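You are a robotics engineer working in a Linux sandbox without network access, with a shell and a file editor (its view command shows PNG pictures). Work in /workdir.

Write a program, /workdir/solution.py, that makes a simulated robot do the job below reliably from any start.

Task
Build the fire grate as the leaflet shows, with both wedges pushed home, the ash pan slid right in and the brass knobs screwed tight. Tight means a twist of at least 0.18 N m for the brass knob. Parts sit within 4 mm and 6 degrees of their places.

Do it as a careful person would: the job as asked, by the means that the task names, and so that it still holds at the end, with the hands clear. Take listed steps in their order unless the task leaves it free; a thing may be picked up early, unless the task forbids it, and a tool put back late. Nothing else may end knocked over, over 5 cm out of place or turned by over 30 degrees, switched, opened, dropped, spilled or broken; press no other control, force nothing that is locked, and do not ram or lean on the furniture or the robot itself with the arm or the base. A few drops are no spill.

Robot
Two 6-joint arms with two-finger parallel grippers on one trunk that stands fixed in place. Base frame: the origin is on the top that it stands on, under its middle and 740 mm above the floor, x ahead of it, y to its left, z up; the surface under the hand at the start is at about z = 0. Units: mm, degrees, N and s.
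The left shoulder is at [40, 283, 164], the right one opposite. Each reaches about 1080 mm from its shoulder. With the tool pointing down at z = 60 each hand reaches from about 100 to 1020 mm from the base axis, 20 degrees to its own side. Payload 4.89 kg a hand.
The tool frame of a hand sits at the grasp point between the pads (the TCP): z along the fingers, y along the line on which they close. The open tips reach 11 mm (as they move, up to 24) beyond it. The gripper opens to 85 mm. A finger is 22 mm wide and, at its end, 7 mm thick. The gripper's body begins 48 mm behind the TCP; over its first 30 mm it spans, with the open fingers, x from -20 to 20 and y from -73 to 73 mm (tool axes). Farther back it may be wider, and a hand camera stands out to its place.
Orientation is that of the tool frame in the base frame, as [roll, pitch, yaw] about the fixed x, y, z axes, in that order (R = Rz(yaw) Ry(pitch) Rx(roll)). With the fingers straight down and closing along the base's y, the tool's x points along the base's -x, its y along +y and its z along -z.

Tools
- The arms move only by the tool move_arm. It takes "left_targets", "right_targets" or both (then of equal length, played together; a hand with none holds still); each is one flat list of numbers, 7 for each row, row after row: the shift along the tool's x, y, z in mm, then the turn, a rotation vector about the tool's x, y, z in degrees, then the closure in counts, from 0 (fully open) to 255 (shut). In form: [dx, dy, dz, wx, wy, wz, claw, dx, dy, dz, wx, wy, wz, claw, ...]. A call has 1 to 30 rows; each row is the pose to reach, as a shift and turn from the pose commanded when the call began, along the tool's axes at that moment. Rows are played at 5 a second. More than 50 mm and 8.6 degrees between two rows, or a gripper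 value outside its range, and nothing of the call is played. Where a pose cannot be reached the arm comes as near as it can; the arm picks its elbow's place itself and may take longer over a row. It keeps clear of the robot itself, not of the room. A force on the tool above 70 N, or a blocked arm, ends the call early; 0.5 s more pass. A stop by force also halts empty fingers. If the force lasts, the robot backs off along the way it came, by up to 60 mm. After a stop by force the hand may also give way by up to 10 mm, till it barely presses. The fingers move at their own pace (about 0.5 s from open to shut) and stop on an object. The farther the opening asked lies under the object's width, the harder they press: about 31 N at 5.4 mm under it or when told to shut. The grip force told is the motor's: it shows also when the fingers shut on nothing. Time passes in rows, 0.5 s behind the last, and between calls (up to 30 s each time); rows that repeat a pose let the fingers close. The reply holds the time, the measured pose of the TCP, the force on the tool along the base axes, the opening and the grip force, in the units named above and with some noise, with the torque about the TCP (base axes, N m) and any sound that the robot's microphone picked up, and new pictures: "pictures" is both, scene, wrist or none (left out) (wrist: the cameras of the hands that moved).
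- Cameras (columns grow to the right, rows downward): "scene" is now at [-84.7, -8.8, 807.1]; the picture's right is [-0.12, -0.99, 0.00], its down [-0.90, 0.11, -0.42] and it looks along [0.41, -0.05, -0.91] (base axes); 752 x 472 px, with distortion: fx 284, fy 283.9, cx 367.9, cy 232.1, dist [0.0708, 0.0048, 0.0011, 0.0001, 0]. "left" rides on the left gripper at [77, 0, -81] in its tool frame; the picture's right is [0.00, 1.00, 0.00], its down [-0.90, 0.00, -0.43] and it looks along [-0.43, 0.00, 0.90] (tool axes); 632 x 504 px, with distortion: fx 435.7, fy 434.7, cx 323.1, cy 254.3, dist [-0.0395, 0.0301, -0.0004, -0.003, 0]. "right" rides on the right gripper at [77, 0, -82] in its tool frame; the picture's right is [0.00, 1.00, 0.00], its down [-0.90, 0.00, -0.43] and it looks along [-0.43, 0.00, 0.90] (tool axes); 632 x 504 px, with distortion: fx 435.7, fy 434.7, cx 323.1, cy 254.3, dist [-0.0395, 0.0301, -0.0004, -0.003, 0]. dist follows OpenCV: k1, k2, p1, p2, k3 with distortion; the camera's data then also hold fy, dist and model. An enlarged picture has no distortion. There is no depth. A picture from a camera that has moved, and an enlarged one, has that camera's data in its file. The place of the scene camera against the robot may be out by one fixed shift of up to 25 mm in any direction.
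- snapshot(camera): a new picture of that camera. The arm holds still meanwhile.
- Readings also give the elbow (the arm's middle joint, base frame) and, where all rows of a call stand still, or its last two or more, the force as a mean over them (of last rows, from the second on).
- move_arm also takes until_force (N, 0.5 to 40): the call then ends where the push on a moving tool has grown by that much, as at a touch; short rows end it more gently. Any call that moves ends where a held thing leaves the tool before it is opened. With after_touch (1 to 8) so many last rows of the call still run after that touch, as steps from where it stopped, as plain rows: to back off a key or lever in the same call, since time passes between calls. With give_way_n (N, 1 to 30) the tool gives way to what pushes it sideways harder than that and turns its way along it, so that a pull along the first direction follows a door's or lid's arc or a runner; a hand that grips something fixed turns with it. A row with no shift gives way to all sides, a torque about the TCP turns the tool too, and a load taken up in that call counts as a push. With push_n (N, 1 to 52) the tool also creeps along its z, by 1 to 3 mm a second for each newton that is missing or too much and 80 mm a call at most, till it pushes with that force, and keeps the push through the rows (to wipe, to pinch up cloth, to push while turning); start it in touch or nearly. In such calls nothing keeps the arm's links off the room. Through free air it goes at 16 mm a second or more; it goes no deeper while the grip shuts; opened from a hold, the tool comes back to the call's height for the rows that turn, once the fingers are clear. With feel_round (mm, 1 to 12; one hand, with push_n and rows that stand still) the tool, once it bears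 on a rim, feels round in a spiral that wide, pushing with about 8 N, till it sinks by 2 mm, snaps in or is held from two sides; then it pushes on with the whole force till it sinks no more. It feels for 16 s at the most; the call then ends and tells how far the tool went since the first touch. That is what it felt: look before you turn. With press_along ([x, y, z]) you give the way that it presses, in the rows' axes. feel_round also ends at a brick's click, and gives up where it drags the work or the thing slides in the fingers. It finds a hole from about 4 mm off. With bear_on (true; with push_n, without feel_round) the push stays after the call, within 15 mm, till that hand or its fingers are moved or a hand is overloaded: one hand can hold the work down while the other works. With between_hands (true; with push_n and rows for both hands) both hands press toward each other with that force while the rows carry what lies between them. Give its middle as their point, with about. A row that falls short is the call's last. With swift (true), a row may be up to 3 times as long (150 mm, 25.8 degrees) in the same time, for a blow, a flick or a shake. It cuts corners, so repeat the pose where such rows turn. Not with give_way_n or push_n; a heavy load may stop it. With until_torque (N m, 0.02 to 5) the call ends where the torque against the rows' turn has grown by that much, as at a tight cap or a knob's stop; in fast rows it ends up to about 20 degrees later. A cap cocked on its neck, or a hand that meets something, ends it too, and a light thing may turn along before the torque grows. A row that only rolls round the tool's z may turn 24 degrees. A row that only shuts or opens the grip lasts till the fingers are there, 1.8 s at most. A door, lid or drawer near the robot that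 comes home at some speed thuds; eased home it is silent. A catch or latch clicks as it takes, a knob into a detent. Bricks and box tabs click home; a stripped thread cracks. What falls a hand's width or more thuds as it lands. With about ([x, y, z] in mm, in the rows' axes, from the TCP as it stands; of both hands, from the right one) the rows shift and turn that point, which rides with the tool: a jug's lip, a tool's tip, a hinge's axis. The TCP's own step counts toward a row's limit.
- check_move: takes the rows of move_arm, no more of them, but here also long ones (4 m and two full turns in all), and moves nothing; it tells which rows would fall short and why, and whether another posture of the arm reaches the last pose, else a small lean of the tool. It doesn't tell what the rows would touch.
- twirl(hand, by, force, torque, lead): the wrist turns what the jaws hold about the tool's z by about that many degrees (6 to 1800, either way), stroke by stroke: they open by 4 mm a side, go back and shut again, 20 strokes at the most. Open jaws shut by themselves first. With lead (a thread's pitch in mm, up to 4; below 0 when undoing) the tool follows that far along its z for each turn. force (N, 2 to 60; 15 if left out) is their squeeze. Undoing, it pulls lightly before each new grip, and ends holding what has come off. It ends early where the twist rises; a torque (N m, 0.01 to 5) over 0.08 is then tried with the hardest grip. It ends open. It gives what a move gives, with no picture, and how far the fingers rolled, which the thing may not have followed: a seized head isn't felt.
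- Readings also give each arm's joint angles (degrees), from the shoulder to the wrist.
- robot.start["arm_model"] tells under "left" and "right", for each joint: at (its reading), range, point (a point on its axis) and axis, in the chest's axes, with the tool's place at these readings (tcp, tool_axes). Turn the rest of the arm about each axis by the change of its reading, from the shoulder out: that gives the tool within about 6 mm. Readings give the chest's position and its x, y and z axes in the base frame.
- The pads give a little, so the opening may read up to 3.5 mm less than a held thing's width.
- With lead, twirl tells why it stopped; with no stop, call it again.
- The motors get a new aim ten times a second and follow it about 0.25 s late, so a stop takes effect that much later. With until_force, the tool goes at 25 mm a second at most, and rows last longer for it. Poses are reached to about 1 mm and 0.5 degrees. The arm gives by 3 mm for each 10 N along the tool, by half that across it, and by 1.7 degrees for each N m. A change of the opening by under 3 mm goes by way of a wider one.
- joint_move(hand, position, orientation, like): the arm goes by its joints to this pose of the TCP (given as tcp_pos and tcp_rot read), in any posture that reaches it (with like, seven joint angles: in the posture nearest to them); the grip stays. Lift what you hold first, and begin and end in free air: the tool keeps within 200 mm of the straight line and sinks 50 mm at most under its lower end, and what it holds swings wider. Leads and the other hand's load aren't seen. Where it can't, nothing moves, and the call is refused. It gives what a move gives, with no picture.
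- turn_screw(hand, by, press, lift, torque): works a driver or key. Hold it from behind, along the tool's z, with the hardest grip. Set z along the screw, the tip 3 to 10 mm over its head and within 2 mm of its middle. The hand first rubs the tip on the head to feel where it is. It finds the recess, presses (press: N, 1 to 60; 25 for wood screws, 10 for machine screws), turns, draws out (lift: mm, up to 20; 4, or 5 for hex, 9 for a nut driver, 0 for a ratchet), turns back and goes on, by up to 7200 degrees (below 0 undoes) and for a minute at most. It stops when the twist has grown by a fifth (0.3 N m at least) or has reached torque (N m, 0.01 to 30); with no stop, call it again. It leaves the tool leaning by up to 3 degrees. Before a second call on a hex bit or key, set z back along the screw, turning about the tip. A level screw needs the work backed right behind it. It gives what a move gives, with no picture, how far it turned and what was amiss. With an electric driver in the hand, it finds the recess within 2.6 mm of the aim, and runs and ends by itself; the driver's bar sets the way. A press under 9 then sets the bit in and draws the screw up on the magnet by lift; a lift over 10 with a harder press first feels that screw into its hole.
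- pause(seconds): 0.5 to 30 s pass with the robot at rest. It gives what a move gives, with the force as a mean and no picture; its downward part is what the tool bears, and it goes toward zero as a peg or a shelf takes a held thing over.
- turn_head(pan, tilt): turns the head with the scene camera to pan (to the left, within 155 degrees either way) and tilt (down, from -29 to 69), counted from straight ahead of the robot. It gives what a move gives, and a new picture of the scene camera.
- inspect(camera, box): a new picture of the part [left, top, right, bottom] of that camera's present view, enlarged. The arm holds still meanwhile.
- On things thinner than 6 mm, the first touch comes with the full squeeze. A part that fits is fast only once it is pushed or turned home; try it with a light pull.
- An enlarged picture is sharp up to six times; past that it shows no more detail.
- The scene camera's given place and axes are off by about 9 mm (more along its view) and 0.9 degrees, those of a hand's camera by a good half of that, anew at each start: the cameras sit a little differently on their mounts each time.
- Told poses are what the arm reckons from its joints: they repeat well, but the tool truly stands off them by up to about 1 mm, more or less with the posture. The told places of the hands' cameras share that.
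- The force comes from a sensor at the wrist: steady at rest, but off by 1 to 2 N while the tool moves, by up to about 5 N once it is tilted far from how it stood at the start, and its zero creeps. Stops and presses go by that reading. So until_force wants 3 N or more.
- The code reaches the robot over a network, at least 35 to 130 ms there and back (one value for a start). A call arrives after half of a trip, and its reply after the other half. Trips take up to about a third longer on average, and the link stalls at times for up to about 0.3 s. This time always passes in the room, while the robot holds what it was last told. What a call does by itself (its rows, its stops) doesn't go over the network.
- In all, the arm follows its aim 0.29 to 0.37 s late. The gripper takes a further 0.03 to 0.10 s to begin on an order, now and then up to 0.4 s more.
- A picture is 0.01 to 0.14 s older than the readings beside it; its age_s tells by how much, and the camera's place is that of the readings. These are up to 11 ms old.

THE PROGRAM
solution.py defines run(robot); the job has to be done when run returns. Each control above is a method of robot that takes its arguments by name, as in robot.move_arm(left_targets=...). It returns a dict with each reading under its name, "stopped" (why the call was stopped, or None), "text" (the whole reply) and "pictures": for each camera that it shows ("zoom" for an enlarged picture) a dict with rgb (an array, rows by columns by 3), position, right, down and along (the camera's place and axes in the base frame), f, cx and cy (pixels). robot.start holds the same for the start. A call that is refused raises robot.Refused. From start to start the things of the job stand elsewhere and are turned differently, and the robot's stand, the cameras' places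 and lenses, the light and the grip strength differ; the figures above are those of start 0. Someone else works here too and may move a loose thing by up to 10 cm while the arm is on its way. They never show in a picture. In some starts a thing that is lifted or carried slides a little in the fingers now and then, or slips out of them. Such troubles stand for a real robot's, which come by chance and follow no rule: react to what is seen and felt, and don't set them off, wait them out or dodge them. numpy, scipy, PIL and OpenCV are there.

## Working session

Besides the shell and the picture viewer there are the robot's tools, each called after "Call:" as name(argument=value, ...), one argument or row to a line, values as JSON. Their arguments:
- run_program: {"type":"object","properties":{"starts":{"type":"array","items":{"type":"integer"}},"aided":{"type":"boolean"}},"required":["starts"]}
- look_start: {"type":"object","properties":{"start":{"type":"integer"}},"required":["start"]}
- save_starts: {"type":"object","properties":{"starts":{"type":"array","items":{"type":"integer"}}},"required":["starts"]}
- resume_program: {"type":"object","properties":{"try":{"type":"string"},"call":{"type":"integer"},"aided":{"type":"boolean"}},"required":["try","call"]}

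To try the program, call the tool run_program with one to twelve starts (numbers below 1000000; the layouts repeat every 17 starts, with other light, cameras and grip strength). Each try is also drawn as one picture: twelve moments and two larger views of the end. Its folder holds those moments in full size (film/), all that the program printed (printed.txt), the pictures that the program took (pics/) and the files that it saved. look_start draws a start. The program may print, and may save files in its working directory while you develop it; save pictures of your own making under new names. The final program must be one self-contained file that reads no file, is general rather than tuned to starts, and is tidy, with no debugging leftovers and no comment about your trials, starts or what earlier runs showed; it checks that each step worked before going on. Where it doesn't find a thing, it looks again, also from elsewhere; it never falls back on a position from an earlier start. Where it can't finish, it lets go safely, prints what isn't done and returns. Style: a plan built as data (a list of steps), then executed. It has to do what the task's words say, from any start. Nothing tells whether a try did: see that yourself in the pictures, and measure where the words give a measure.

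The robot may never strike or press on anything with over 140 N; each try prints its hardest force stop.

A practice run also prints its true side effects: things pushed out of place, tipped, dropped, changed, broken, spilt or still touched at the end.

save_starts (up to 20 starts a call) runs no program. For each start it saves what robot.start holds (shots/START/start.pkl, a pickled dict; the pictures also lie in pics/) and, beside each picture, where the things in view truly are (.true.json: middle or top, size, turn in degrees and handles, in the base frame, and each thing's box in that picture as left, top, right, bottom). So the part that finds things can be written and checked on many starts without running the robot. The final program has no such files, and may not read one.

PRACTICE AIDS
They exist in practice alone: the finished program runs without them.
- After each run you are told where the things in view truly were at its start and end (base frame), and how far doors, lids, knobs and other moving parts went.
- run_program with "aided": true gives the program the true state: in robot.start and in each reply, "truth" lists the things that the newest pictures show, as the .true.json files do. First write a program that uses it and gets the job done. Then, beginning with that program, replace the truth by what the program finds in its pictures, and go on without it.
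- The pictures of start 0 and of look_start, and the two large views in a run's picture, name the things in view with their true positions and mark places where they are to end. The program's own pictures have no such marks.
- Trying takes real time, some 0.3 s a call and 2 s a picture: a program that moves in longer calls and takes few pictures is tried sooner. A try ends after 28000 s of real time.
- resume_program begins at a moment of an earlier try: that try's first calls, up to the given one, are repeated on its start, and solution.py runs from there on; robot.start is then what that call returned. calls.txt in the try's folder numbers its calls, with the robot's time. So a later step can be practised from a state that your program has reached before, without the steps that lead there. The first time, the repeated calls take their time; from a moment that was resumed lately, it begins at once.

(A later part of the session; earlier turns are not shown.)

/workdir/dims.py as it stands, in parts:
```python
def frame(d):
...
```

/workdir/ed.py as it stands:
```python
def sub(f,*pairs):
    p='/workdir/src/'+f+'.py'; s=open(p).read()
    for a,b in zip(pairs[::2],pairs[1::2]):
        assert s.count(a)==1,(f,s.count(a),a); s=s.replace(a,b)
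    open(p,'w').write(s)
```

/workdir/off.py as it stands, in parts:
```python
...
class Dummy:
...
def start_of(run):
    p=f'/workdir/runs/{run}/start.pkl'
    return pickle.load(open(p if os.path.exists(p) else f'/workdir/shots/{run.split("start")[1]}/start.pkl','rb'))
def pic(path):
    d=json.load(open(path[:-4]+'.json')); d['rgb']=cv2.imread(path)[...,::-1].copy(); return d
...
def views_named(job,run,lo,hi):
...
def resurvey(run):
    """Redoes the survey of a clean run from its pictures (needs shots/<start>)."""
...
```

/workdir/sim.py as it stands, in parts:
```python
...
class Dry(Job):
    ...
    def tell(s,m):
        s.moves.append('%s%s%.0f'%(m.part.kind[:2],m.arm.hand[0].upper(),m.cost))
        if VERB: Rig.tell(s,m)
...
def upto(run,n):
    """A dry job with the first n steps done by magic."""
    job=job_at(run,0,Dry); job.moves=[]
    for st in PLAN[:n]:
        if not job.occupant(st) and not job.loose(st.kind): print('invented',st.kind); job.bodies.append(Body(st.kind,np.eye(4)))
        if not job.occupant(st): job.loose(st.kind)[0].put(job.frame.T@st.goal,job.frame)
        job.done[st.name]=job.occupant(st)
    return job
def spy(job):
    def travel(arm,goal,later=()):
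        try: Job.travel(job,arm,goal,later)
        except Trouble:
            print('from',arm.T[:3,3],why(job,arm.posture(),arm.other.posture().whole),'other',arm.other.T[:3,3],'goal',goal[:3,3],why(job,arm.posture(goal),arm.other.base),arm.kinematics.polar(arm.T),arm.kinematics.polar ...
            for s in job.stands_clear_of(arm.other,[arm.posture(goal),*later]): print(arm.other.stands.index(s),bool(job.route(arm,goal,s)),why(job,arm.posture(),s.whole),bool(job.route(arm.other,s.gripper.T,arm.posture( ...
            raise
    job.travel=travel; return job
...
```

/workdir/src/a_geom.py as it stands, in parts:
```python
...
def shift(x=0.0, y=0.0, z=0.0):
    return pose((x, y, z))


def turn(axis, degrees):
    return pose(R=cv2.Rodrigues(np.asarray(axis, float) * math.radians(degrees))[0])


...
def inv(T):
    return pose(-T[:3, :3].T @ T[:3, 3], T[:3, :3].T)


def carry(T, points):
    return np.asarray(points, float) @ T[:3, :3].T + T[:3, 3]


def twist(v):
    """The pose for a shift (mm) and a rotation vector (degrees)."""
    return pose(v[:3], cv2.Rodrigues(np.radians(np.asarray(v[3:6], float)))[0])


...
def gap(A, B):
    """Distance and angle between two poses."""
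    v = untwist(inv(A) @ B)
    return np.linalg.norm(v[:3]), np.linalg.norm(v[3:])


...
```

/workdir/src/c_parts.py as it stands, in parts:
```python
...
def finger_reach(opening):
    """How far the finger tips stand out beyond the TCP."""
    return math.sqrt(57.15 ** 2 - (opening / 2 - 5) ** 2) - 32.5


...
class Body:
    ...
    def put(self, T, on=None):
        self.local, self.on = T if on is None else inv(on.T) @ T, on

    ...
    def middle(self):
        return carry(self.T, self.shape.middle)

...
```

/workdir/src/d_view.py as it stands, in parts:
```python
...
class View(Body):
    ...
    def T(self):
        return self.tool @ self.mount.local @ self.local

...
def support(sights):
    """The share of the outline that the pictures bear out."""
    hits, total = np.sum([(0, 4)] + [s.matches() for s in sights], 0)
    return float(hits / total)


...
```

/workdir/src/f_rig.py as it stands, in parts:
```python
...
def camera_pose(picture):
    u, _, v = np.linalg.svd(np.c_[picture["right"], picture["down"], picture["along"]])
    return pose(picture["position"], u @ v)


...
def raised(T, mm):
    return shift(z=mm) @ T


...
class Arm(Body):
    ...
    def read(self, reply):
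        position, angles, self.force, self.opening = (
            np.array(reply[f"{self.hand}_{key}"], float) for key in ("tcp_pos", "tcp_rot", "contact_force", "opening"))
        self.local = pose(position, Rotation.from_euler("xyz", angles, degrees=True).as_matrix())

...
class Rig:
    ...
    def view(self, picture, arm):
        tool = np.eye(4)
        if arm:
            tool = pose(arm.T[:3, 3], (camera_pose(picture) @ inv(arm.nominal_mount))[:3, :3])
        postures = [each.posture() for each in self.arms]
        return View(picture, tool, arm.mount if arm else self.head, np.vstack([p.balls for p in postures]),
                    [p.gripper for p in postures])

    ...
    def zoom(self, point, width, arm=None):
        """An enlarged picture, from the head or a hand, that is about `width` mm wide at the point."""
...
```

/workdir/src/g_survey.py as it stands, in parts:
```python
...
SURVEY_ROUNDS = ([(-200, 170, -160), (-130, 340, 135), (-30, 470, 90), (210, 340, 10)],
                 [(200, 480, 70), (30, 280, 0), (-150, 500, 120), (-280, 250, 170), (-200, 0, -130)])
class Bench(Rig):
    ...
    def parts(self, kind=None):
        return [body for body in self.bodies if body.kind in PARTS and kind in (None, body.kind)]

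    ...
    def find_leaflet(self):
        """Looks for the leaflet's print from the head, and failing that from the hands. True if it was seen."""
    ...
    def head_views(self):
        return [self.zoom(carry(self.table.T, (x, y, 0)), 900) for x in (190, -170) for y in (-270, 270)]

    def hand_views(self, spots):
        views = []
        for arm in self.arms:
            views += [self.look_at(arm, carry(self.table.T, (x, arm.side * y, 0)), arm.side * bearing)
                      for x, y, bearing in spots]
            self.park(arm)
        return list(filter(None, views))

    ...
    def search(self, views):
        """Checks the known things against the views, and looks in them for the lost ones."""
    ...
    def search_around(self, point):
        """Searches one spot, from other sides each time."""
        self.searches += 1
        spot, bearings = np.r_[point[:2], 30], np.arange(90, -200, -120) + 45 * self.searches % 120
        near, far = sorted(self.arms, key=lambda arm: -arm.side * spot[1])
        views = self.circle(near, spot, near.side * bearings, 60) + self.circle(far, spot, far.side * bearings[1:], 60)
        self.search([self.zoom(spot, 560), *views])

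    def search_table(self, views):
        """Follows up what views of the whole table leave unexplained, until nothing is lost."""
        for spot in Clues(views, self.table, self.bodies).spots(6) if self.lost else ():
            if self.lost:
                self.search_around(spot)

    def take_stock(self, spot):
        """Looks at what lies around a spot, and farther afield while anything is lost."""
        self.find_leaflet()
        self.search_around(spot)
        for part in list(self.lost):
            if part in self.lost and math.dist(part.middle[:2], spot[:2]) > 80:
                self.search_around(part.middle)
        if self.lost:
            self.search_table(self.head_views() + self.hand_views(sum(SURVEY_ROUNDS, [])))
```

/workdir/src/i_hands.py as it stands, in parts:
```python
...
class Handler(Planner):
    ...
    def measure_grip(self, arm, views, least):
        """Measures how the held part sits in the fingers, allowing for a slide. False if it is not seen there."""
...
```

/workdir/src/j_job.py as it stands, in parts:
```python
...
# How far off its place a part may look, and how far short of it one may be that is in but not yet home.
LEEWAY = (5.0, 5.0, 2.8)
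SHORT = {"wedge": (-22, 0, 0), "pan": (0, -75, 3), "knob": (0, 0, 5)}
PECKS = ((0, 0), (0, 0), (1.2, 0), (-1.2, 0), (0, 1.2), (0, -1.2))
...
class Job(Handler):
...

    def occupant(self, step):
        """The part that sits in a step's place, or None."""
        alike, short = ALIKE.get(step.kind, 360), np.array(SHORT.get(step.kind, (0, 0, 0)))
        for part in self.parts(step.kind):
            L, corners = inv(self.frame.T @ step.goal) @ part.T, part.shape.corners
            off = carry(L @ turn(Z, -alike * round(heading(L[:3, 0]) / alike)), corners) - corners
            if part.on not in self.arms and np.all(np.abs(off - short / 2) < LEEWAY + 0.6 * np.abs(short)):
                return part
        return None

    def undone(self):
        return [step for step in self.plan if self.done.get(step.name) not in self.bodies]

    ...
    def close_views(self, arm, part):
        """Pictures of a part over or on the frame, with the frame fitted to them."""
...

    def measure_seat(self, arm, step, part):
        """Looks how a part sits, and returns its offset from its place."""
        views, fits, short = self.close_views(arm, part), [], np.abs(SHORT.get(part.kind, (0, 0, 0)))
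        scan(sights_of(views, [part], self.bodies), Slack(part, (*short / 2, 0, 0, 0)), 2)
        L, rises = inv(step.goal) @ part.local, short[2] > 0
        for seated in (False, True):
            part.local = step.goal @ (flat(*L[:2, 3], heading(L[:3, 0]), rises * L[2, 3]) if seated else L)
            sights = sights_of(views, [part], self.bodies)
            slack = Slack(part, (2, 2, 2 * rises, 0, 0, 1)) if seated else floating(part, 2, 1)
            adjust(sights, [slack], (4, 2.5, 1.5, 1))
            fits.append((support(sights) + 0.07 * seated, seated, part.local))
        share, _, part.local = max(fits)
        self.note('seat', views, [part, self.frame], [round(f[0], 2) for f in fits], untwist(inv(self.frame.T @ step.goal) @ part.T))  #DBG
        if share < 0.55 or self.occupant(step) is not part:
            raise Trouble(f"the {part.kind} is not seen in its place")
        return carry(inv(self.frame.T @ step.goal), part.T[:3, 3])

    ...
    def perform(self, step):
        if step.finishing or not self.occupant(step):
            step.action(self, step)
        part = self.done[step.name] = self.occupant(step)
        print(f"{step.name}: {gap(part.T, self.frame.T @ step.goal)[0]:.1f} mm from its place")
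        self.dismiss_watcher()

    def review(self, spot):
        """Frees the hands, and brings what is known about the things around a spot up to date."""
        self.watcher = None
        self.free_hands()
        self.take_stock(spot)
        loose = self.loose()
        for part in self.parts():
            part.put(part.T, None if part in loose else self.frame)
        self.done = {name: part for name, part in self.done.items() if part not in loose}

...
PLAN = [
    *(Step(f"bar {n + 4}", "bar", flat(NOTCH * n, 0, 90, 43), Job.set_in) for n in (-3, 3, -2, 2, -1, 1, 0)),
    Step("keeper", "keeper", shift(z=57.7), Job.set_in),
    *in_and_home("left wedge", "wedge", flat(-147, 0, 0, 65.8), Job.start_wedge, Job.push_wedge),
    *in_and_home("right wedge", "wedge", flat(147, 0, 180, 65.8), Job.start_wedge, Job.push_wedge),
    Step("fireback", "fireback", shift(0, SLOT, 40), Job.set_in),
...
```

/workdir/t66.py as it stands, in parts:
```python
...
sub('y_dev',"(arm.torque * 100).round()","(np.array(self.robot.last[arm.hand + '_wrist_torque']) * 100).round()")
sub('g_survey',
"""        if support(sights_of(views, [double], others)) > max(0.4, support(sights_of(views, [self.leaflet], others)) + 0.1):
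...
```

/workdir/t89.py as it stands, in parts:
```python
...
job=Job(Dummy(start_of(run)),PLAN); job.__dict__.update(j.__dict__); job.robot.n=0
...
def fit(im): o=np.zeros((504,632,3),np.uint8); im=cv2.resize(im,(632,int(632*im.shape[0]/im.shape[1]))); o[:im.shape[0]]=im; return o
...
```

View /workdir/runs/029_start106/o0488_seat.jpg

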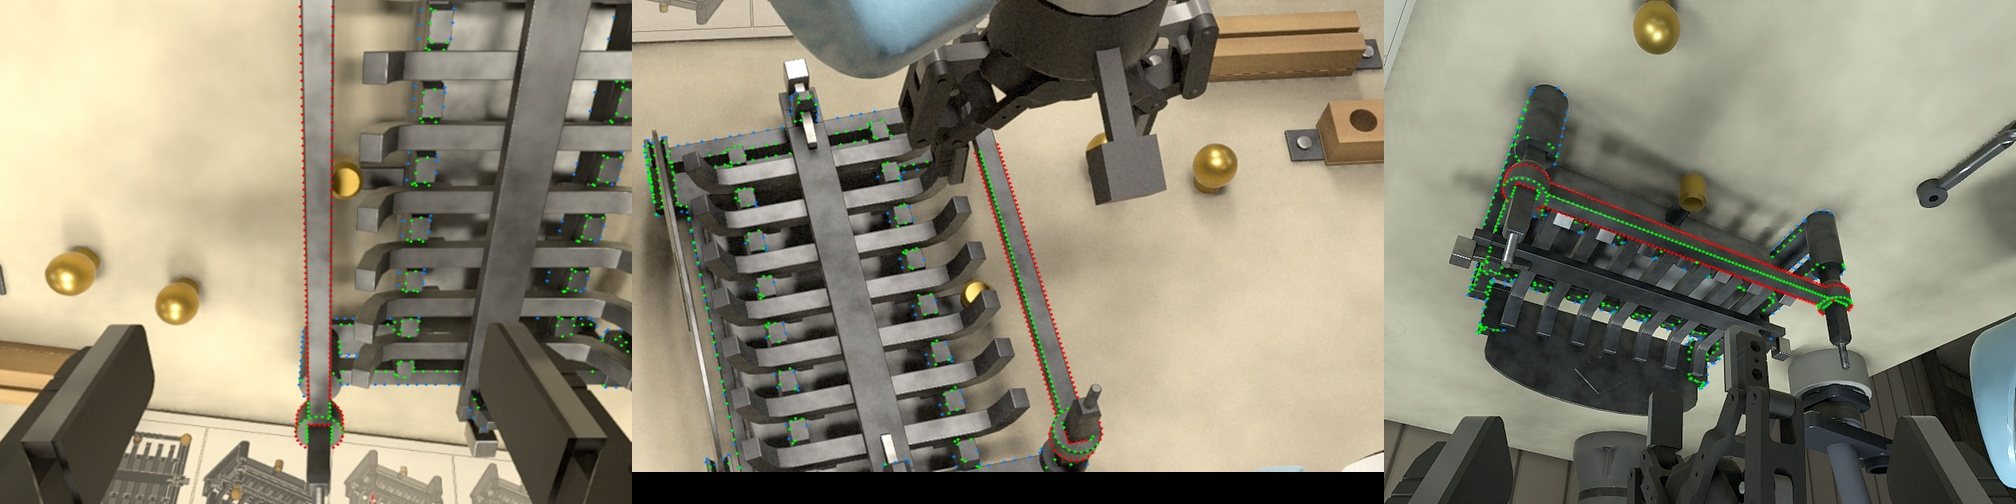

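```bash
cd /workdir && python3 - <<'E'
from ed import sub
sub('j_job','''    def occupant(self, step):
''','''    def occupant(self, step, leeway=LEEWAY):
''')
sub('j_job','''np.abs(off - short / 2) < LEEWAY + 0.6''','''np.abs(off - short / 2) < leeway + 0.6''')
sub('j_job','''LEEWAY = (5.0, 5.0, 2.8)
''','''LEEWAY, NEAR_MISS = (5.0, 5.0, 2.8), (12.0, 12.0, 8.0)
''')
sub('j_job','''    def measure_seat(self, arm, step, part):
        """Looks how a part sits, and returns its offset from its place."""
        views, fits, short = self.close_views(arm, part), [], np.abs(SHORT.get(part.kind, (0, 0, 0)))
''','''    def fit_seat(self, step, part, views):
        """Fits a part near its place, as lying level unless it rides on something. True if it is seen in its place."""
        part.put(part.T, self.frame)
        fits, short = [(0.55, None, part.local)], np.abs(SHORT.get(part.kind, (0, 0, 0)))
''')
sub('j_job','''            fits.append((support(sights) + 0.07 * seated, seated, part.local))
        share, _, part.local = max(fits)
''','''            if seated or part.middle[2] > carry(self.frame.T @ step.goal, part.shape.middle)[2] + 1:
                fits.append((support(sights) + 0.07 * seated, seated, part.local))
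        _, seen, part.local = max(fits, key=lambda fit: fit[0])
''')
sub('j_job','''        if share < 0.55 or self.occupant(step) is not part:
''','''        return seen and self.occupant(step) is part

    def measure_seat(self, arm, step, part):
        """Looks how a part sits, and returns its offset from its place."""
        if not self.fit_seat(step, part, self.close_views(arm, part)):
''')
sub('j_job','[(0.55, None, part.local)]','[(0.55, False, part.local)]')
sub('j_job','0.07 * seated, seated, part.local))','0.07 * seated, True, part.local))')
sub('j_job','''        self.take_stock(spot)
        loose = self.loose()
''','''        views = self.take_stock(spot)
        for step in self.plan:
            part = self.occupant(step, NEAR_MISS)
            if part in self.loose(step.kind):
                self.fit_seat(step, part, views)
        loose = self.loose()
''')
sub('g_survey','''        """Searches one spot, from other sides each time."""''','''        """Searches one spot, from other sides each time. Returns the views."""''')
sub('g_survey','''        self.search([self.zoom(spot, 560), *views])
''','''        views.insert(0, self.zoom(spot, 560))
        self.search(views)
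        return views
''')
sub('g_survey','''        """Looks at what lies around a spot, and farther afield while anything is lost."""
        self.find_leaflet()
        self.search_around(spot)
''','''        """Looks at what lies around a spot, and farther afield while anything is lost. Returns the spot's views."""
        self.find_leaflet()
        views = self.search_around(spot)
''')
sub('g_survey','''            self.search_table(self.head_views() + self.hand_views(sum(SURVEY_ROUNDS, [])))
''','''            self.search_table(self.head_views() + self.hand_views(sum(SURVEY_ROUNDS, [])))
        return views
''')
E
grep -n "def fit_seat" -A26 src/j_job.py; python3 t89.py | head -4
cat > t91.py <<'E'
from sim import *
run='036_start138'
for lo,hi in ((459,471),(475,486),(489,501),(505,518),(521,532),(537,549),(552,565),(568,579)):
    j=upto(run,15); job=Job(Dummy(start_of(run)),PLAN); job.__dict__.update(j.__dict__); job.robot.n=0
    pan=job.parts('pan')[0]; st=PLAN[14]; pan.local=st.goal@twist([.5,.8,-1.9,-1,-.7,-.5]); job.done.pop(st.name)
    V=views_named(job,run,lo,hi); job.free_hands=lambda:None; job.take_stock=lambda s:(job.search(V),V)[1]
    os.chdir('/tmp'); job.review(pan.middle); print(lo,[s.name for s in job.undone()][:2],job.occupant(st) is pan)
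E
python3 t91.py
```

```text
87:    def fit_seat(self, step, part, views):
88-        """Fits a part near its place, as lying level unless it rides on something. True if it is seen in its place."""
89-        part.put(part.T, self.frame)
90-        fits, short = [(0.55, False, part.local)], np.abs(SHORT.get(part.kind, (0, 0, 0)))
91-        scan(sights_of(views, [part], self.bodies), Slack(part, (*short / 2, 0, 0, 0)), 2)
92-        L, rises = inv(step.goal) @ part.local, short[2] > 0
93-        for seated in (False, True):
94-            part.local = step.goal @ (flat(*L[:2, 3], heading(L[:3, 0]), rises * L[2, 3]) if seated else L)
95-            sights = sights_of(views, [part], self.bodies)
96-            slack = Slack(part, (2, 2, 2 * rises, 0, 0, 1)) if seated else floating(part, 2, 1)
97-            adjust(sights, [slack], (4, 2.5, 1.5, 1))
98-            if seated or part.middle[2] > carry(self.frame.T @ step.goal, part.shape.middle)[2] + 1:
99-                fits.append((support(sights) + 0.07 * seated, True, part.local))
100-        _, seen, part.local = max(fits, key=lambda fit: fit[0])
101-        self.note('seat', views, [part, self.frame], [round(f[0], 2) for f in fits], untwist(inv(self.frame.T @ step.goal) @ part.T))  #DBG
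102-        return seen and self.occupant(step) is part
103-
104-    def measure_seat(self, arm, step, part):
105-        """Looks how a part sits, and returns its offset from its place."""
106-        if not self.fit_seat(step, part, self.close_views(arm, part)):
107-            raise Trouble(f"the {part.kind} is not seen in its place")
108-        return carry(inv(self.frame.T @ step.goal), part.T[:3, 3])
109-
110-    def lean_of_posts(self, views, goal):
111-        """How a rail or a knob has to be shifted and turned, in the frame's axes, to meet the tops of the posts."""
112-        posts = [post for post in self.parts("post") if post.on is self.frame]
113-        for post in posts:
ash pan home
     frame [-0.7 -0.7 -0.   0.   0.  -0. ] [0.9, 0.92, 0.96] [-0.7  0.4  0.7] [0.8 1.3 1.3]
     seat 0 [0.55, 0.8] [-0.2  0.8 -0.5 -0.   0.  -0.2]
[-0.2  0.8 -0.5]
     seat 0 [0.55, 0.81] [ 0.3  0.5 -1.2  0.   0.  -0.4]
459 ['ash pan home', 'left post'] True
     seat 0 [0.55, 0.82] [ 0.5  0.3 -1.1  0.   0.  -0.5]
475 ['ash pan home', 'left post'] True
     seat 0 [0.55, 0.8] [ 0.   1.  -1.7  0.   0.  -0.3]
489 ['ash pan home', 'left post'] True
     seat 0 [0.55, 0.82] [ 0.4  0.5 -0.8  0.   0.  -0.5]
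505 ['ash pan home', 'left post'] True
     seat 0 [0.55, 0.8] [ 0.2  0.3 -1.1  0.   0.  -0.5]
521 ['ash pan home', 'left post'] True
     seat 0 [0.55, 0.8] [ 0.1  0.4 -0.5  0.   0.  -0.4]
537 ['ash pan home', 'left post'] True
     seat 0 [0.55, 0.79] [ 0.2  0.4 -1.2  0.   0.  -0.4]
552 ['ash pan home', 'left post'] True
     seat 0 [0.55, 0.8] [ 0.2 -0.  -0.7  0.   0.  -0.3]
568 ['ash pan home', 'left post'] True
```

```bash
cd /workdir && cat > pl.py <<'E'
"""Finds the reviews in a clean run: prints picture numbers of the leaflet zooms."""
import sys,glob,os,json
for r in sys.argv[1:]:
    F=sorted(glob.glob(f'runs/{r}/pics/*.png'),key=lambda f:int(os.path.basename(f).split('_')[0])); N=[os.path.basename(f)[:-4].split('_') for f in F]
    print(r,[N[i][0] for i in range(len(N)-5) if N[i][1]=='zoom' and all(n[1]!='zoom' for n in N[i+1:i+5])])
E
python3 pl.py 036_start131 036_start136 036_start139 036_start141 036_start142
```

```text
036_start131 ['003', '035', '245', '268', '660']
036_start136 ['004', '036', '427', '682']
036_start139 ['003', '036', '396', '521', '669']
036_start141 ['004', '036', '249', '504', '543', '691']
036_start142 ['004', '036', '158', '420', '553', '595', '643', '777']
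```

```bash
cd /workdir && python3 - <<'E'
from ed import sub
sub('j_job','''        _, seen, part.local = max(fits, key=lambda fit: fit[0])
''','''        _, seen, best = max(fits, key=lambda fit: fit[0])
        part.local = raised(best, seen * max(0, (step.goal - best)[2, 3]))
''')
E
cat > seq2.py <<'E'
import sys,glob,os,cv2,numpy as np
num=lambda f:int(os.path.basename(f).split('_')[0]); rows=[]
for a in sys.argv[1:]:
    r,n,k=a.split(':'); F=sorted(glob.glob(f'runs/{r}/pics/*.png'),key=num); i=[num(f) for f in F].index(int(n))-int(k); ims=[]
    for f in F[i:i+4]:
        im=cv2.resize(cv2.imread(f),(480,360)); im=(255*(im/255.)**.7).astype(np.uint8); cv2.putText(im,r[-3:]+' '+os.path.basename(f)[:-4],(5,22),0,.7,(0,0,255),2); ims.append(im)
    rows.append(np.hstack(ims))
cv2.imwrite('v/a.png',np.vstack(rows))
E
python3 seq2.py 036_start131:245:1 036_start136:427:3 036_start136:427:-1 036_start139:396:1
```

```text
(no output)
```

View /workdir/v/a.png

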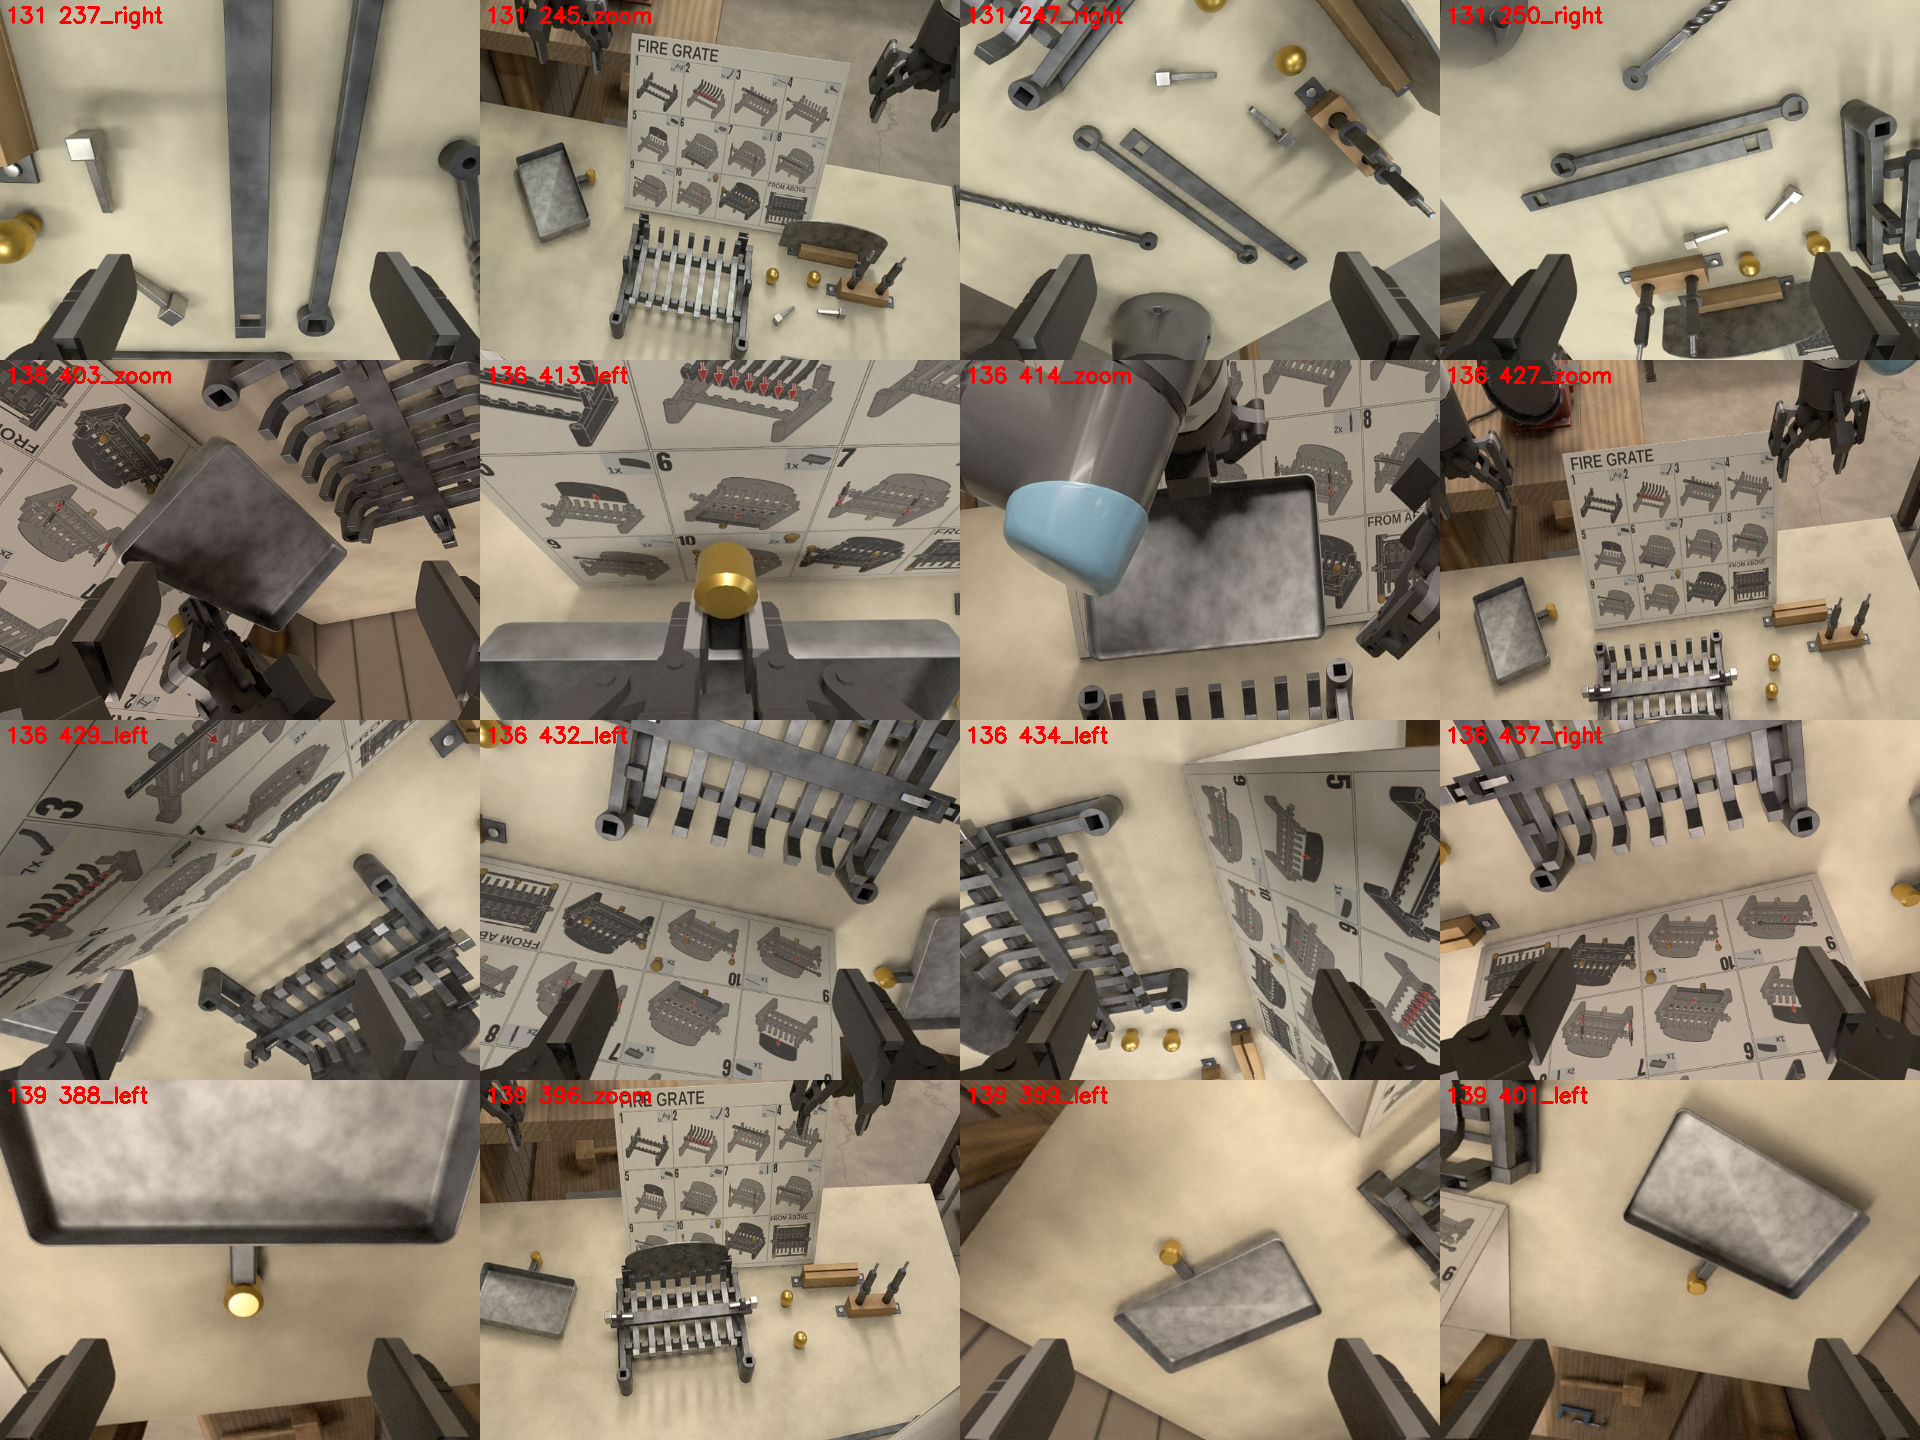

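```bash
cd /workdir && cat > cl.py <<'E'
import sys,glob,os
run,p,k=sys.argv[1],int(sys.argv[2]),int(sys.argv[3])
ns=sorted(int(os.path.basename(f).split('_')[0]) for f in glob.glob(f'/workdir/runs/{run}/pics/*.png'))[3:]
A=[l.split() for l in open(f'/workdir/runs/{run}/calls.txt')]; C=[a for a in A if a[-1] in ('snapshot','inspect')]; i=A.index(C[ns.index(p)])
print(*['%s:%s%.1f'%(b[0],b[-1][0],float(b[1])-float(a[1])) for a,b in zip(A[i-1:i+k],A[i:i+k])])
E
python3 cl.py 036_start136 403 22; grep -l "pan stop" runs/0[23]*/printed.txt | while read f; do echo $f; grep -B2 "pan stop" $f | cut -c1-150; done; ls runs/036_start136/pics/*.png | sed 's/.*\///; s/.png//' | sort -n | awk '$1+0>390 && $1+0<490' | tr '\n' ' '; python3 seq2.py 036_start142:553:1 036_start142:595:4 036_start142:595:0 036_start142:643:2
```

```text
359:i0.1 360:m2.3 361:m2.9 362:m2.4 363:m1.5 364:m2.1 365:m5.1 366:m1.2 367:m2.3 368:s0.1 369:i0.1 370:m4.6 371:m4.4 372:m4.2 373:m3.9 374:m3.3 375:m1.3 376:m2.0 377:m1.5 378:m1.2 379:m3.3 380:m4.4
runs/021_start59/printed.txt
     frame [-0.1 -0.1 -0.2 -0.   0.  -0. ] [0.81, 0.96, 0.95] [-0.3 -0.   0.5] [ 0.2  0.2 -0. ]
     seat 416 [0.84, 0.82] [ 0.3 -2.3 -0.4 -1.6 -0.  -0.3]
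Trouble: the pan stopped short
runs/028_start85/printed.txt
     pan 376 4 F [0.6 0.3 0. ] M [-1. 30.  3.] w 13.9
      [377] stopped in row 7 (left hand): touch
     pan stop 377 5 [ 3.2  0.6 -0.9  0.   0.4  0.2] F [-1.9  0.5 -0.2] M [ 0. -6.  0.] w 13.9
runs/028_start95/printed.txt
     frame [-0.1  0.   0.1  0.1  0.  -0. ] [0.93, 0.94, 0.95] [-0.3 -0.3  0.4] [-0.   0.4 -0.4]
     seat 392 [0.84, 0.86] [-0.6 -3.1  2.   0.  -0.   0.5]
Trouble: the pan stopped short
395_left 396_zoom 401_left 402_zoom 403_zoom 413_left 414_zoom 427_zoom 429_left 432_left 434_left 437_right 440_right 442_zoom 445_left 450_left 451_zoom 456_left 457_zoom 458_zoom 470_left 471_zoom 472_zoom 485_right 486_zoom 487_zoom 
```

View /workdir/v/a.png

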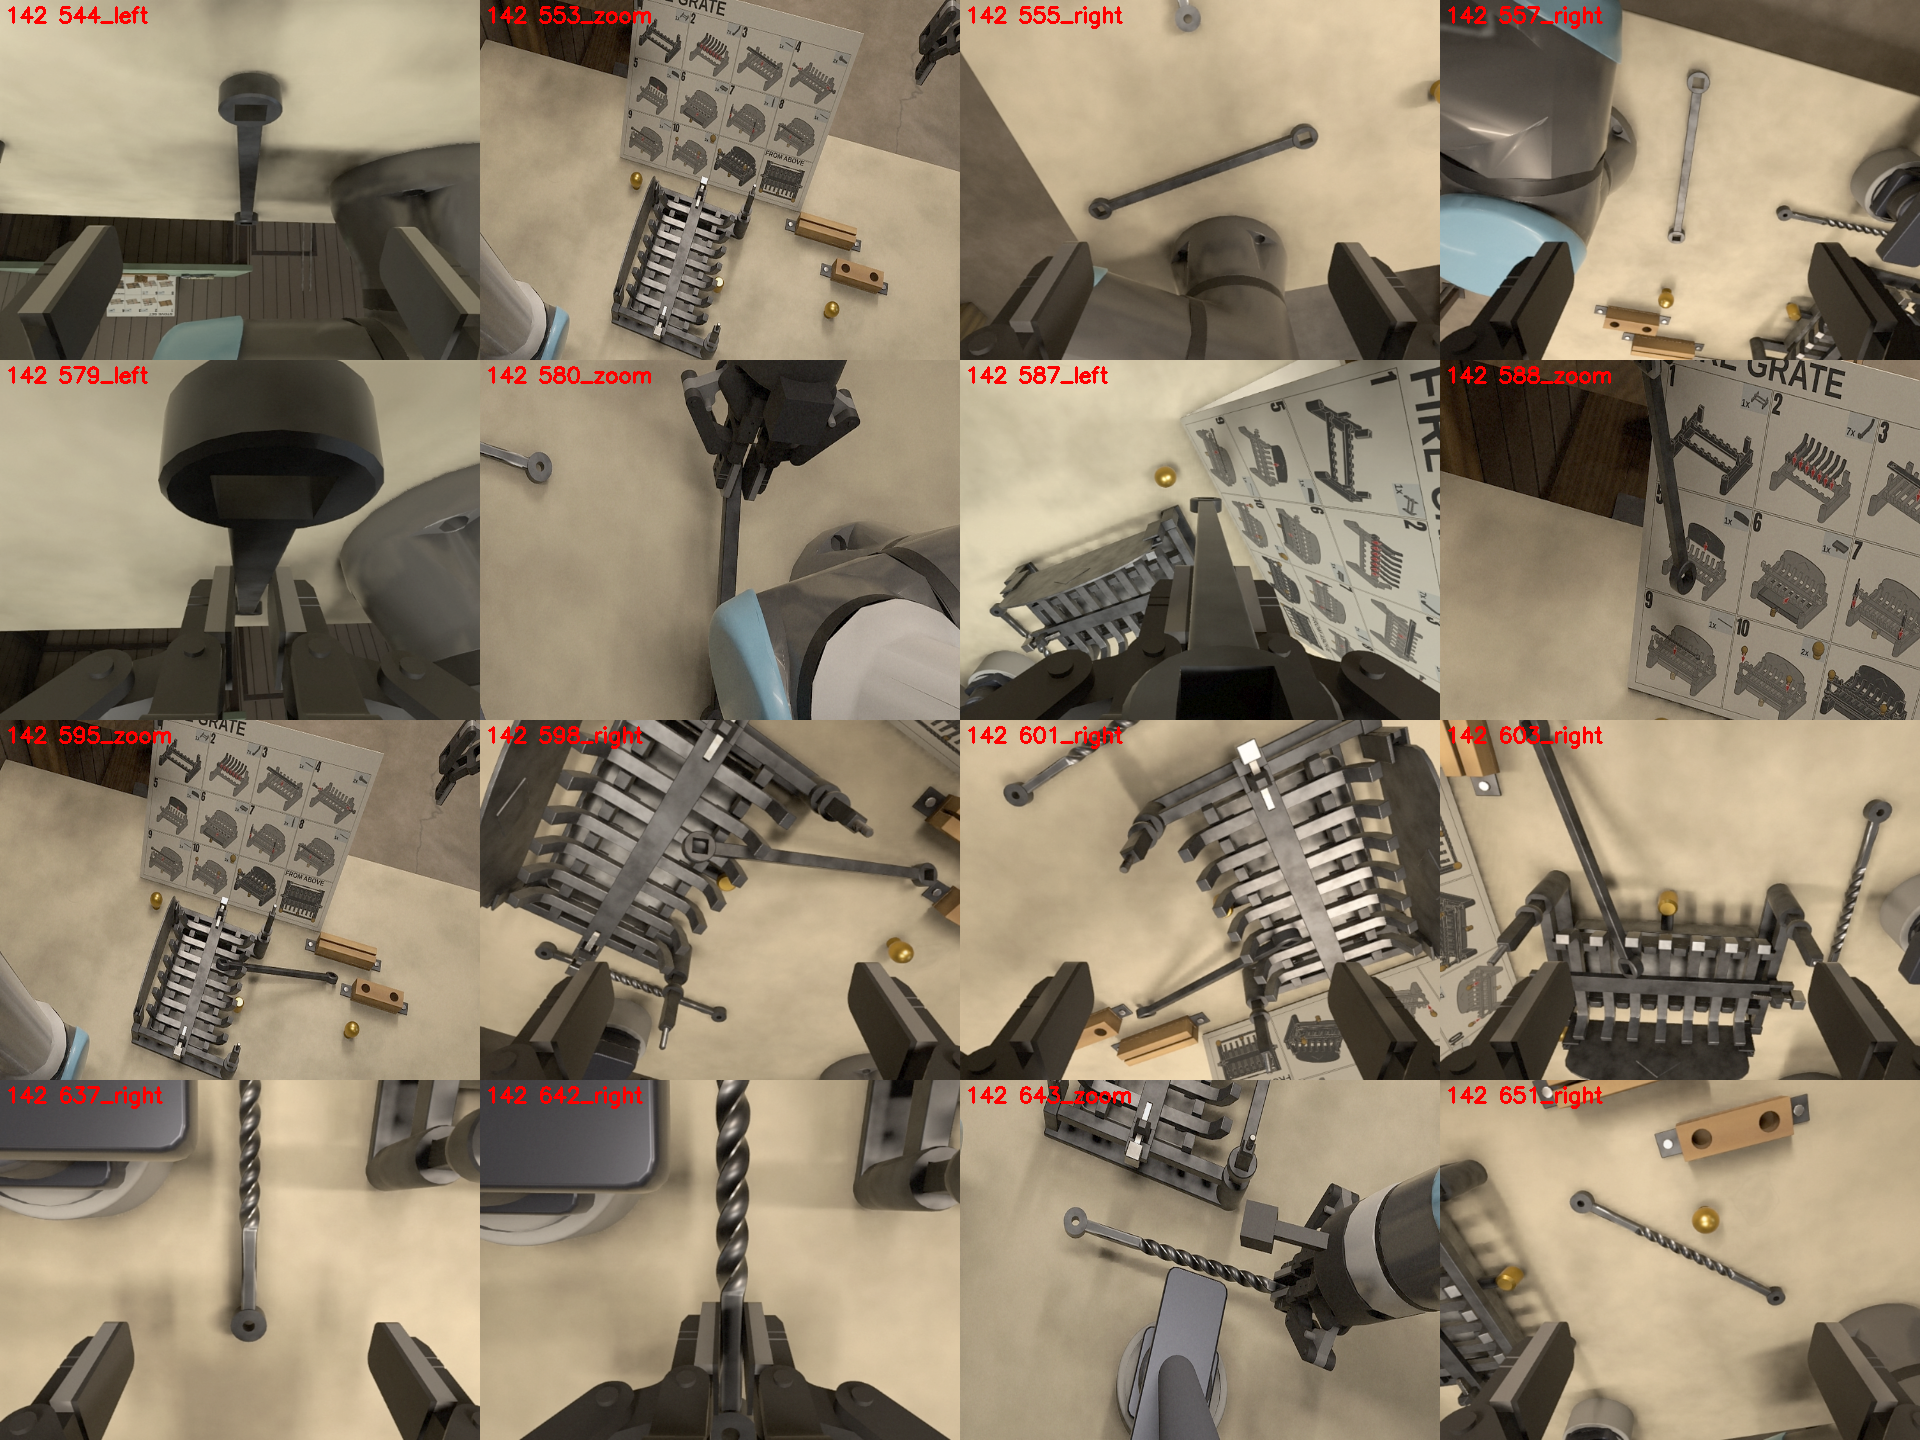

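```bash
cd /workdir && cat > t92.py <<'E'
import re,glob,numpy as np
for f in sorted(glob.glob('runs/02[0-9]_*/printed.txt'),key=lambda f:int(f.split('start')[1].split('/')[0])%17):
    Ls=open(f).read().split('\n')
    for i,l in enumerate(Ls):
        m=re.match(r'\s+move (.*?) \[(.*?)\] (\w+) at \[(.*?)\] z \[(.*?)\]',l)
        if m and m[1] in('plain rail','twisted rail','keeper') and abs(float(m[4].split()[0]))>60:
            o=[]
            for k in Ls[i+1:]:
                if re.match(r'\s+move|CK',k): break
                g=re.match(r'\s+grip \d+ \[.*?\] \[(.*)\]',k)
                if g: o.append('sag%s'%g[1].split()[4])
                g=re.match(r'\s+lifted.*M \[(.*)\] w',k)
                if g: o.append('M%.0f'%np.linalg.norm(np.array(g[1].split(),float)))
                if k.startswith('Trouble'): o.append(k[9:50]+('LEFT' if 'left the tool' in k else ''))
            print(int(f.split('start')[1].split('/')[0])%17,f.split('/')[1],m[1][:2],m[3][0],m[4].split()[0],m[5].split()[2],*o)
E
python3 t92.py; grep -H Trouble runs/024_*/printed.txt runs/030_*/printed.txt | cut -c6-130
```

```text
1 020_start35 pl r -88.4 -0.7 the plain rail did not come up (stopped iLEFT
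4 029_start106 tw l 78.9 -1. M14 sag0.1
4 022_start72 tw l 78.9 -1. M28 sag-0.1
4 021_start55 tw r 100.5 -0.9 M30 sag-15.5
4 020_start38 tw l 78.9 -1. M26 sag0.1
4 028_start89 tw l 100.9 -1. M34 sag-0.7
6 029_start91 pl r 106.3 -0.7 M41 sag-12.3
6 029_start91 tw r 78.9 -1. M27 sag1.
6 021_start57 pl r 106.3 -0.7 M20 sag-10.9
6 021_start57 tw r -95. -1. M20 sag0.5
6 020_start40 pl l 88.8 -0.7 M31 sag3.4
6 020_start40 tw r -95. -1. M24 sag0.6
6 022_start74 pl l 88.8 -0.7 M21 sag8.1
6 022_start74 tw r 78.9 -1. M6 sag0.4
8 029_start110 pl r 88.8 -0.7 M52 sag-12.2
8 022_start76 pl r 88.8 -0.7 M24 sag0.1
8 021_start59 pl r 88.8 -0.7 the plain rail did not come up (stopped i
8 021_start59 pl r 88.8 -0.7 the plain rail did not come up (stopped i
8 021_start59 pl r 88.8 -0.7 M10 sag-14.7
8 022_start93 pl r 88.8 -0.7 M32 sag-12.5
024_start77/printed.txt:Trouble: the left arm ended 186 mm short (stopped in row 11 (left hand): the held thing left the tool
024_start77/printed.txt:Trouble: the pan met something on its way in
024_start77/printed.txt:Trouble: the pan met something on its way in
024_start77/printed.txt:Trouble: the pan is not where it was
024_start77/printed.txt:Trouble: no hand can bring the pan to its place
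024_start77/printed.txt:Trouble: the fingers met something on their way to the pan
024_start77/printed.txt:Trouble: no hand can bring the pan to its place
024_start77/printed.txt:Trouble: the fingers met something on their way to the pan
024_start82/printed.txt:Trouble: the leaflet was not found
024_start83/printed.txt:Trouble: the bar is not seen in the fingers
024_start83/printed.txt:Trouble: the wedge did not come up (stopped in row 10 (right hand): the held thing left the tool; the
024_start85/printed.txt:Trouble: the fingers closed to 0.0 mm on the keeper
024_start85/printed.txt:Trouble: the left arm ended 431 mm short (stopped in row 1 (left hand): the held thing left the tool;
024_start85/printed.txt:Trouble: the pan has slid too far in the fingers
024_start85/printed.txt:Trouble: the pan has slid too far in the fingers
024_start85/printed.txt:Trouble: the pan has slid too far in the fingers
024_start85/printed.txt:Trouble: the pan has slid too far in the fingers
024_start85/printed.txt:Trouble: the pan has slid too far in the fingers
024_start85/printed.txt:Trouble: the pan has slid too far in the fingers
024_start85/printed.txt:Trouble: the pan has slid too far in the fingers
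024_start85/printed.txt:Trouble: the pan has slid too far in the fingers
030_start121/printed.txt:Trouble: the bar did not come up (stopped in row 13 (left hand): the held thing left the tool; the c
030_start123/printed.txt:Trouble: the bar did not come up (stopped in row 13 (right hand): the held thing left the tool; the 
030_start125/printed.txt:Trouble: the bar did not come up (stopped in row 10 (left hand): the held thing left the tool; the c
030_start126/printed.txt:Trouble: the bar did not come up (stopped in row 9 (right hand): the held thing left the tool; the c
030_start126/printed.txt:Trouble: the right arm ended 146 mm short (stopped in row 11 (right hand): the held thing left the t
030_start128/printed.txt:Trouble: the left arm ended 285 mm short (stopped in row 9 (left hand): the held thing left the tool
030_start128/printed.txt:Trouble: the pan did not come up (stopped in row 13 (left hand): the held thing left the tool; the c
030_start130/printed.txt:Trouble: the bar did not come up (stopped in row 12 (left hand): the held thing left the tool; the c
030_start130/printed.txt:Trouble: the right arm ended 11 mm short (no stop was told)
030_start130/printed.txt:Trouble: the post is not where it was
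030_start130/printed.txt:Trouble: the post did not come up (stopped in row 13 (right hand): the held thing left the tool; the
030_start130/printed.txt:Trouble: the left arm ended 199 mm short (stopped in row 8 (left hand): the held thing left the tool
```

Call:
save_starts(
  starts=[142,136],
)

```text
shots/142: start.pkl, pics/000_scene.true.json, pics/000_right.true.json, pics/000_left.true.json
shots/136: start.pkl, pics/000_scene.true.json, pics/000_right.true.json, pics/000_left.true.json
```

```bash
cd /workdir && cat > t93.py <<'E'
from sim import *
run='036_start142'
if not os.path.exists(f'runs/{run}/ck00.pkl'): resurvey(run)
for sag in (0,5,10,15,-10):
    j=upto(run,17); j.step=PLAN[17]; j.tell=lambda m:(Rig.tell(j,m),j.moves.append('x')); print('SAG',sag)
    def glance(arm):
        part=arm.held; pads=inv(part.local)@shift(z=finger_reach(arm.opening)-6); c=[part.local@pads@turn(Y,s)@inv(pads) for s in (sag,-sag)]
        part.local=(min if sag>0 else max)(c,key=lambda L:carry(arm.T@L,part.shape.middle)[2]); print('  lowest',round(part.lowest,1))
    j.glance_at_load=glance
    f=j.follow
    def follow(arm,path,pace=1):
        f(arm,path,pace)
        if arm.held: print('     to',arm.hand,arm.T[:3,3],'top',round(max(T[2,3] for T in path)))
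    j.follow=follow; spy(j)
    try: j.perform(PLAN[17])
    except Trouble as e: print('FAIL',e)
E
python3 t93.py 2>&1 | grep -v "find\|cal" | cut -c1-220
```

```text
   frame [0.96, 0.3, 0.59, 0.38]
SAG 0
   move plain rail [  44. -281.    0.] left at [88.8  0.  26.7] z [-0.7  0.  -0.7] open 33.4 cost 12.6
  lowest 51.2
     to left [ 258.8 -175.    81.7] top 82
   move plain rail [ 170. -175.    0.] right at [15.5  0.  26.1] z [ 0.  0. -1.] open 33.4 cost 3.0
     to right [310.7 -26.6 195.1] top 195
     to right [310.7 -26.6 178.1] top 188
plain rail: 0.0 mm from its place
SAG 5
   move plain rail [  44. -281.    0.] left at [88.8  0.  26.7] z [-0.7  0.  -0.7] open 33.4 cost 12.6
  lowest 32.9
     to left [ 259.9 -175.    80.5] top 81
   move plain rail [ 170. -175.    0.] right at [15.5  0.  26.1] z [ 0.  0. -1.] open 33.4 cost 3.0
     to right [310.7 -26.6 195.1] top 195
     to right [310.7 -26.6 178.1] top 188
plain rail: 0.0 mm from its place
SAG 10
   move plain rail [  44. -281.    0.] left at [88.8  0.  26.7] z [-0.7  0.  -0.7] open 33.4 cost 12.6
  lowest 14.8
FAIL there is no room to put the plain rail down
SAG 15
   move plain rail [  44. -281.    0.] left at [88.8  0.  26.7] z [-0.7  0.  -0.7] open 33.4 cost 12.6
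  lowest -2.8
FAIL there is no room to put the plain rail down
SAG -10
   move plain rail [  44. -281.    0.] left at [88.8  0.  26.7] z [-0.7  0.  -0.7] open 33.4 cost 12.6
  lowest 41.1
     to left [ 256.3 -175.    83.8] top 84
   move plain rail [ 170. -175.    0.] right at [15.5  0.  26.1] z [ 0.  0. -1.] open 33.4 cost 3.0
     to right [310.7 -26.6 195.1] top 195
     to right [310.7 -26.6 178.1] top 188
plain rail: 0.0 mm from its place
```

```bash
cd /workdir && python3 cl.py 036_start142 579 18; cat > t94.py <<'E'
from sim import *
run='036_start142'
j=upto(run,17); j.step=PLAN[17]; j.tell=lambda m:(Rig.tell(j,m),j.moves.append('x'))
def glance(arm):
    P=[pic(f'runs/{run}/pics/579_left.png'),pic(f'runs/{run}/pics/580_zoom.png')]
    T=camera_pose(P[0])@inv(arm.nominal_mount); print('sim',arm.T[:3,3],'real',T[:3,3],gap(T,arm.T),'other',arm.other.T[:3,3]); arm.local=arm.aim=T
    j.note=lambda *a:print(*a[3:]); Job.measure_grip(j,arm,[j.view(P[0],arm),j.view(P[1],None)],.6); print('lowest',arm.held.lowest)
j.glance_at_load=glance
f=j.follow
def follow(arm,path,pace=1):
    f(arm,path,pace); print('     to',arm.hand,arm.T[:3,3],'top',round(max(T[2,3] for T in path)))
j.follow=follow; spy(j)
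try: j.perform(PLAN[17])
except Trouble as e: print('FAIL',e)
a=j.arms[0]; print((camera_pose(pic(f'runs/{run}/pics/587_left.png'))@inv(a.nominal_mount)))
E
python3 t94.py 2>&1 | cut -c1-260
```

```text
527:s0.0 528:i0.1 529:m4.5 530:m2.9 531:m1.8 532:m1.1 533:m2.5 534:s0.1 535:i0.1 536:m4.0 537:m1.2 538:m2.9 539:m3.2 540:m3.1 541:m1.8 542:i0.0 543:m4.7 544:m3.8
   move plain rail [  44. -281.    0.] left at [88.8  0.  26.7] z [-0.7  0.  -0.7] open 33.4 cost 12.6
     to right [ 515.1 -270.   332. ] top 332
     to left [ 184.5 -260.8   79.7] top 344
     to left [ 161.4 -264.1   56.4] top 56
sim [ 153.  -265.3   77.9] real [ 122.2 -262.5   84.6] (np.float64(31.61214137462888), np.float64(15.872631404300733)) other [ 515.1 -270.   332. ]
[0.32, 0.25, 0.5] [ 21.3   0.  -22.2   0.2   2.4   0.1]
lowest 0.600326379434577
     to left [ 258.8 -175.    81.7] top 285
     to left [ 315.4 -175.    79.3] top 79
   move plain rail [ 170. -175.    0.] right at [15.5  0.  26.1] z [ 0.  0. -1.] open 33.4 cost 3.0
     to left [515.1 270.  332. ] top 332
     to right [ 185.5 -175.   101.1] top 332
     to right [ 185.5 -175.    68.1] top 68
     to right [310.7 -26.6 195.1] top 195
     to left [392.7 122.9 298.2] top 332
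     to right [310.7 -26.6 178.1] top 188
     to right [310.7 -26.6 186.1] top 186
plain rail: 0.0 mm from its place
     to left [515.1 270.  332. ] top 332
[[  0.5   0.9  -0.  514.4]
 [  0.9  -0.5  -0.  231.5]
 [ -0.    0.   -1.  354.1]
 [  0.    0.    0.    1. ]]
```

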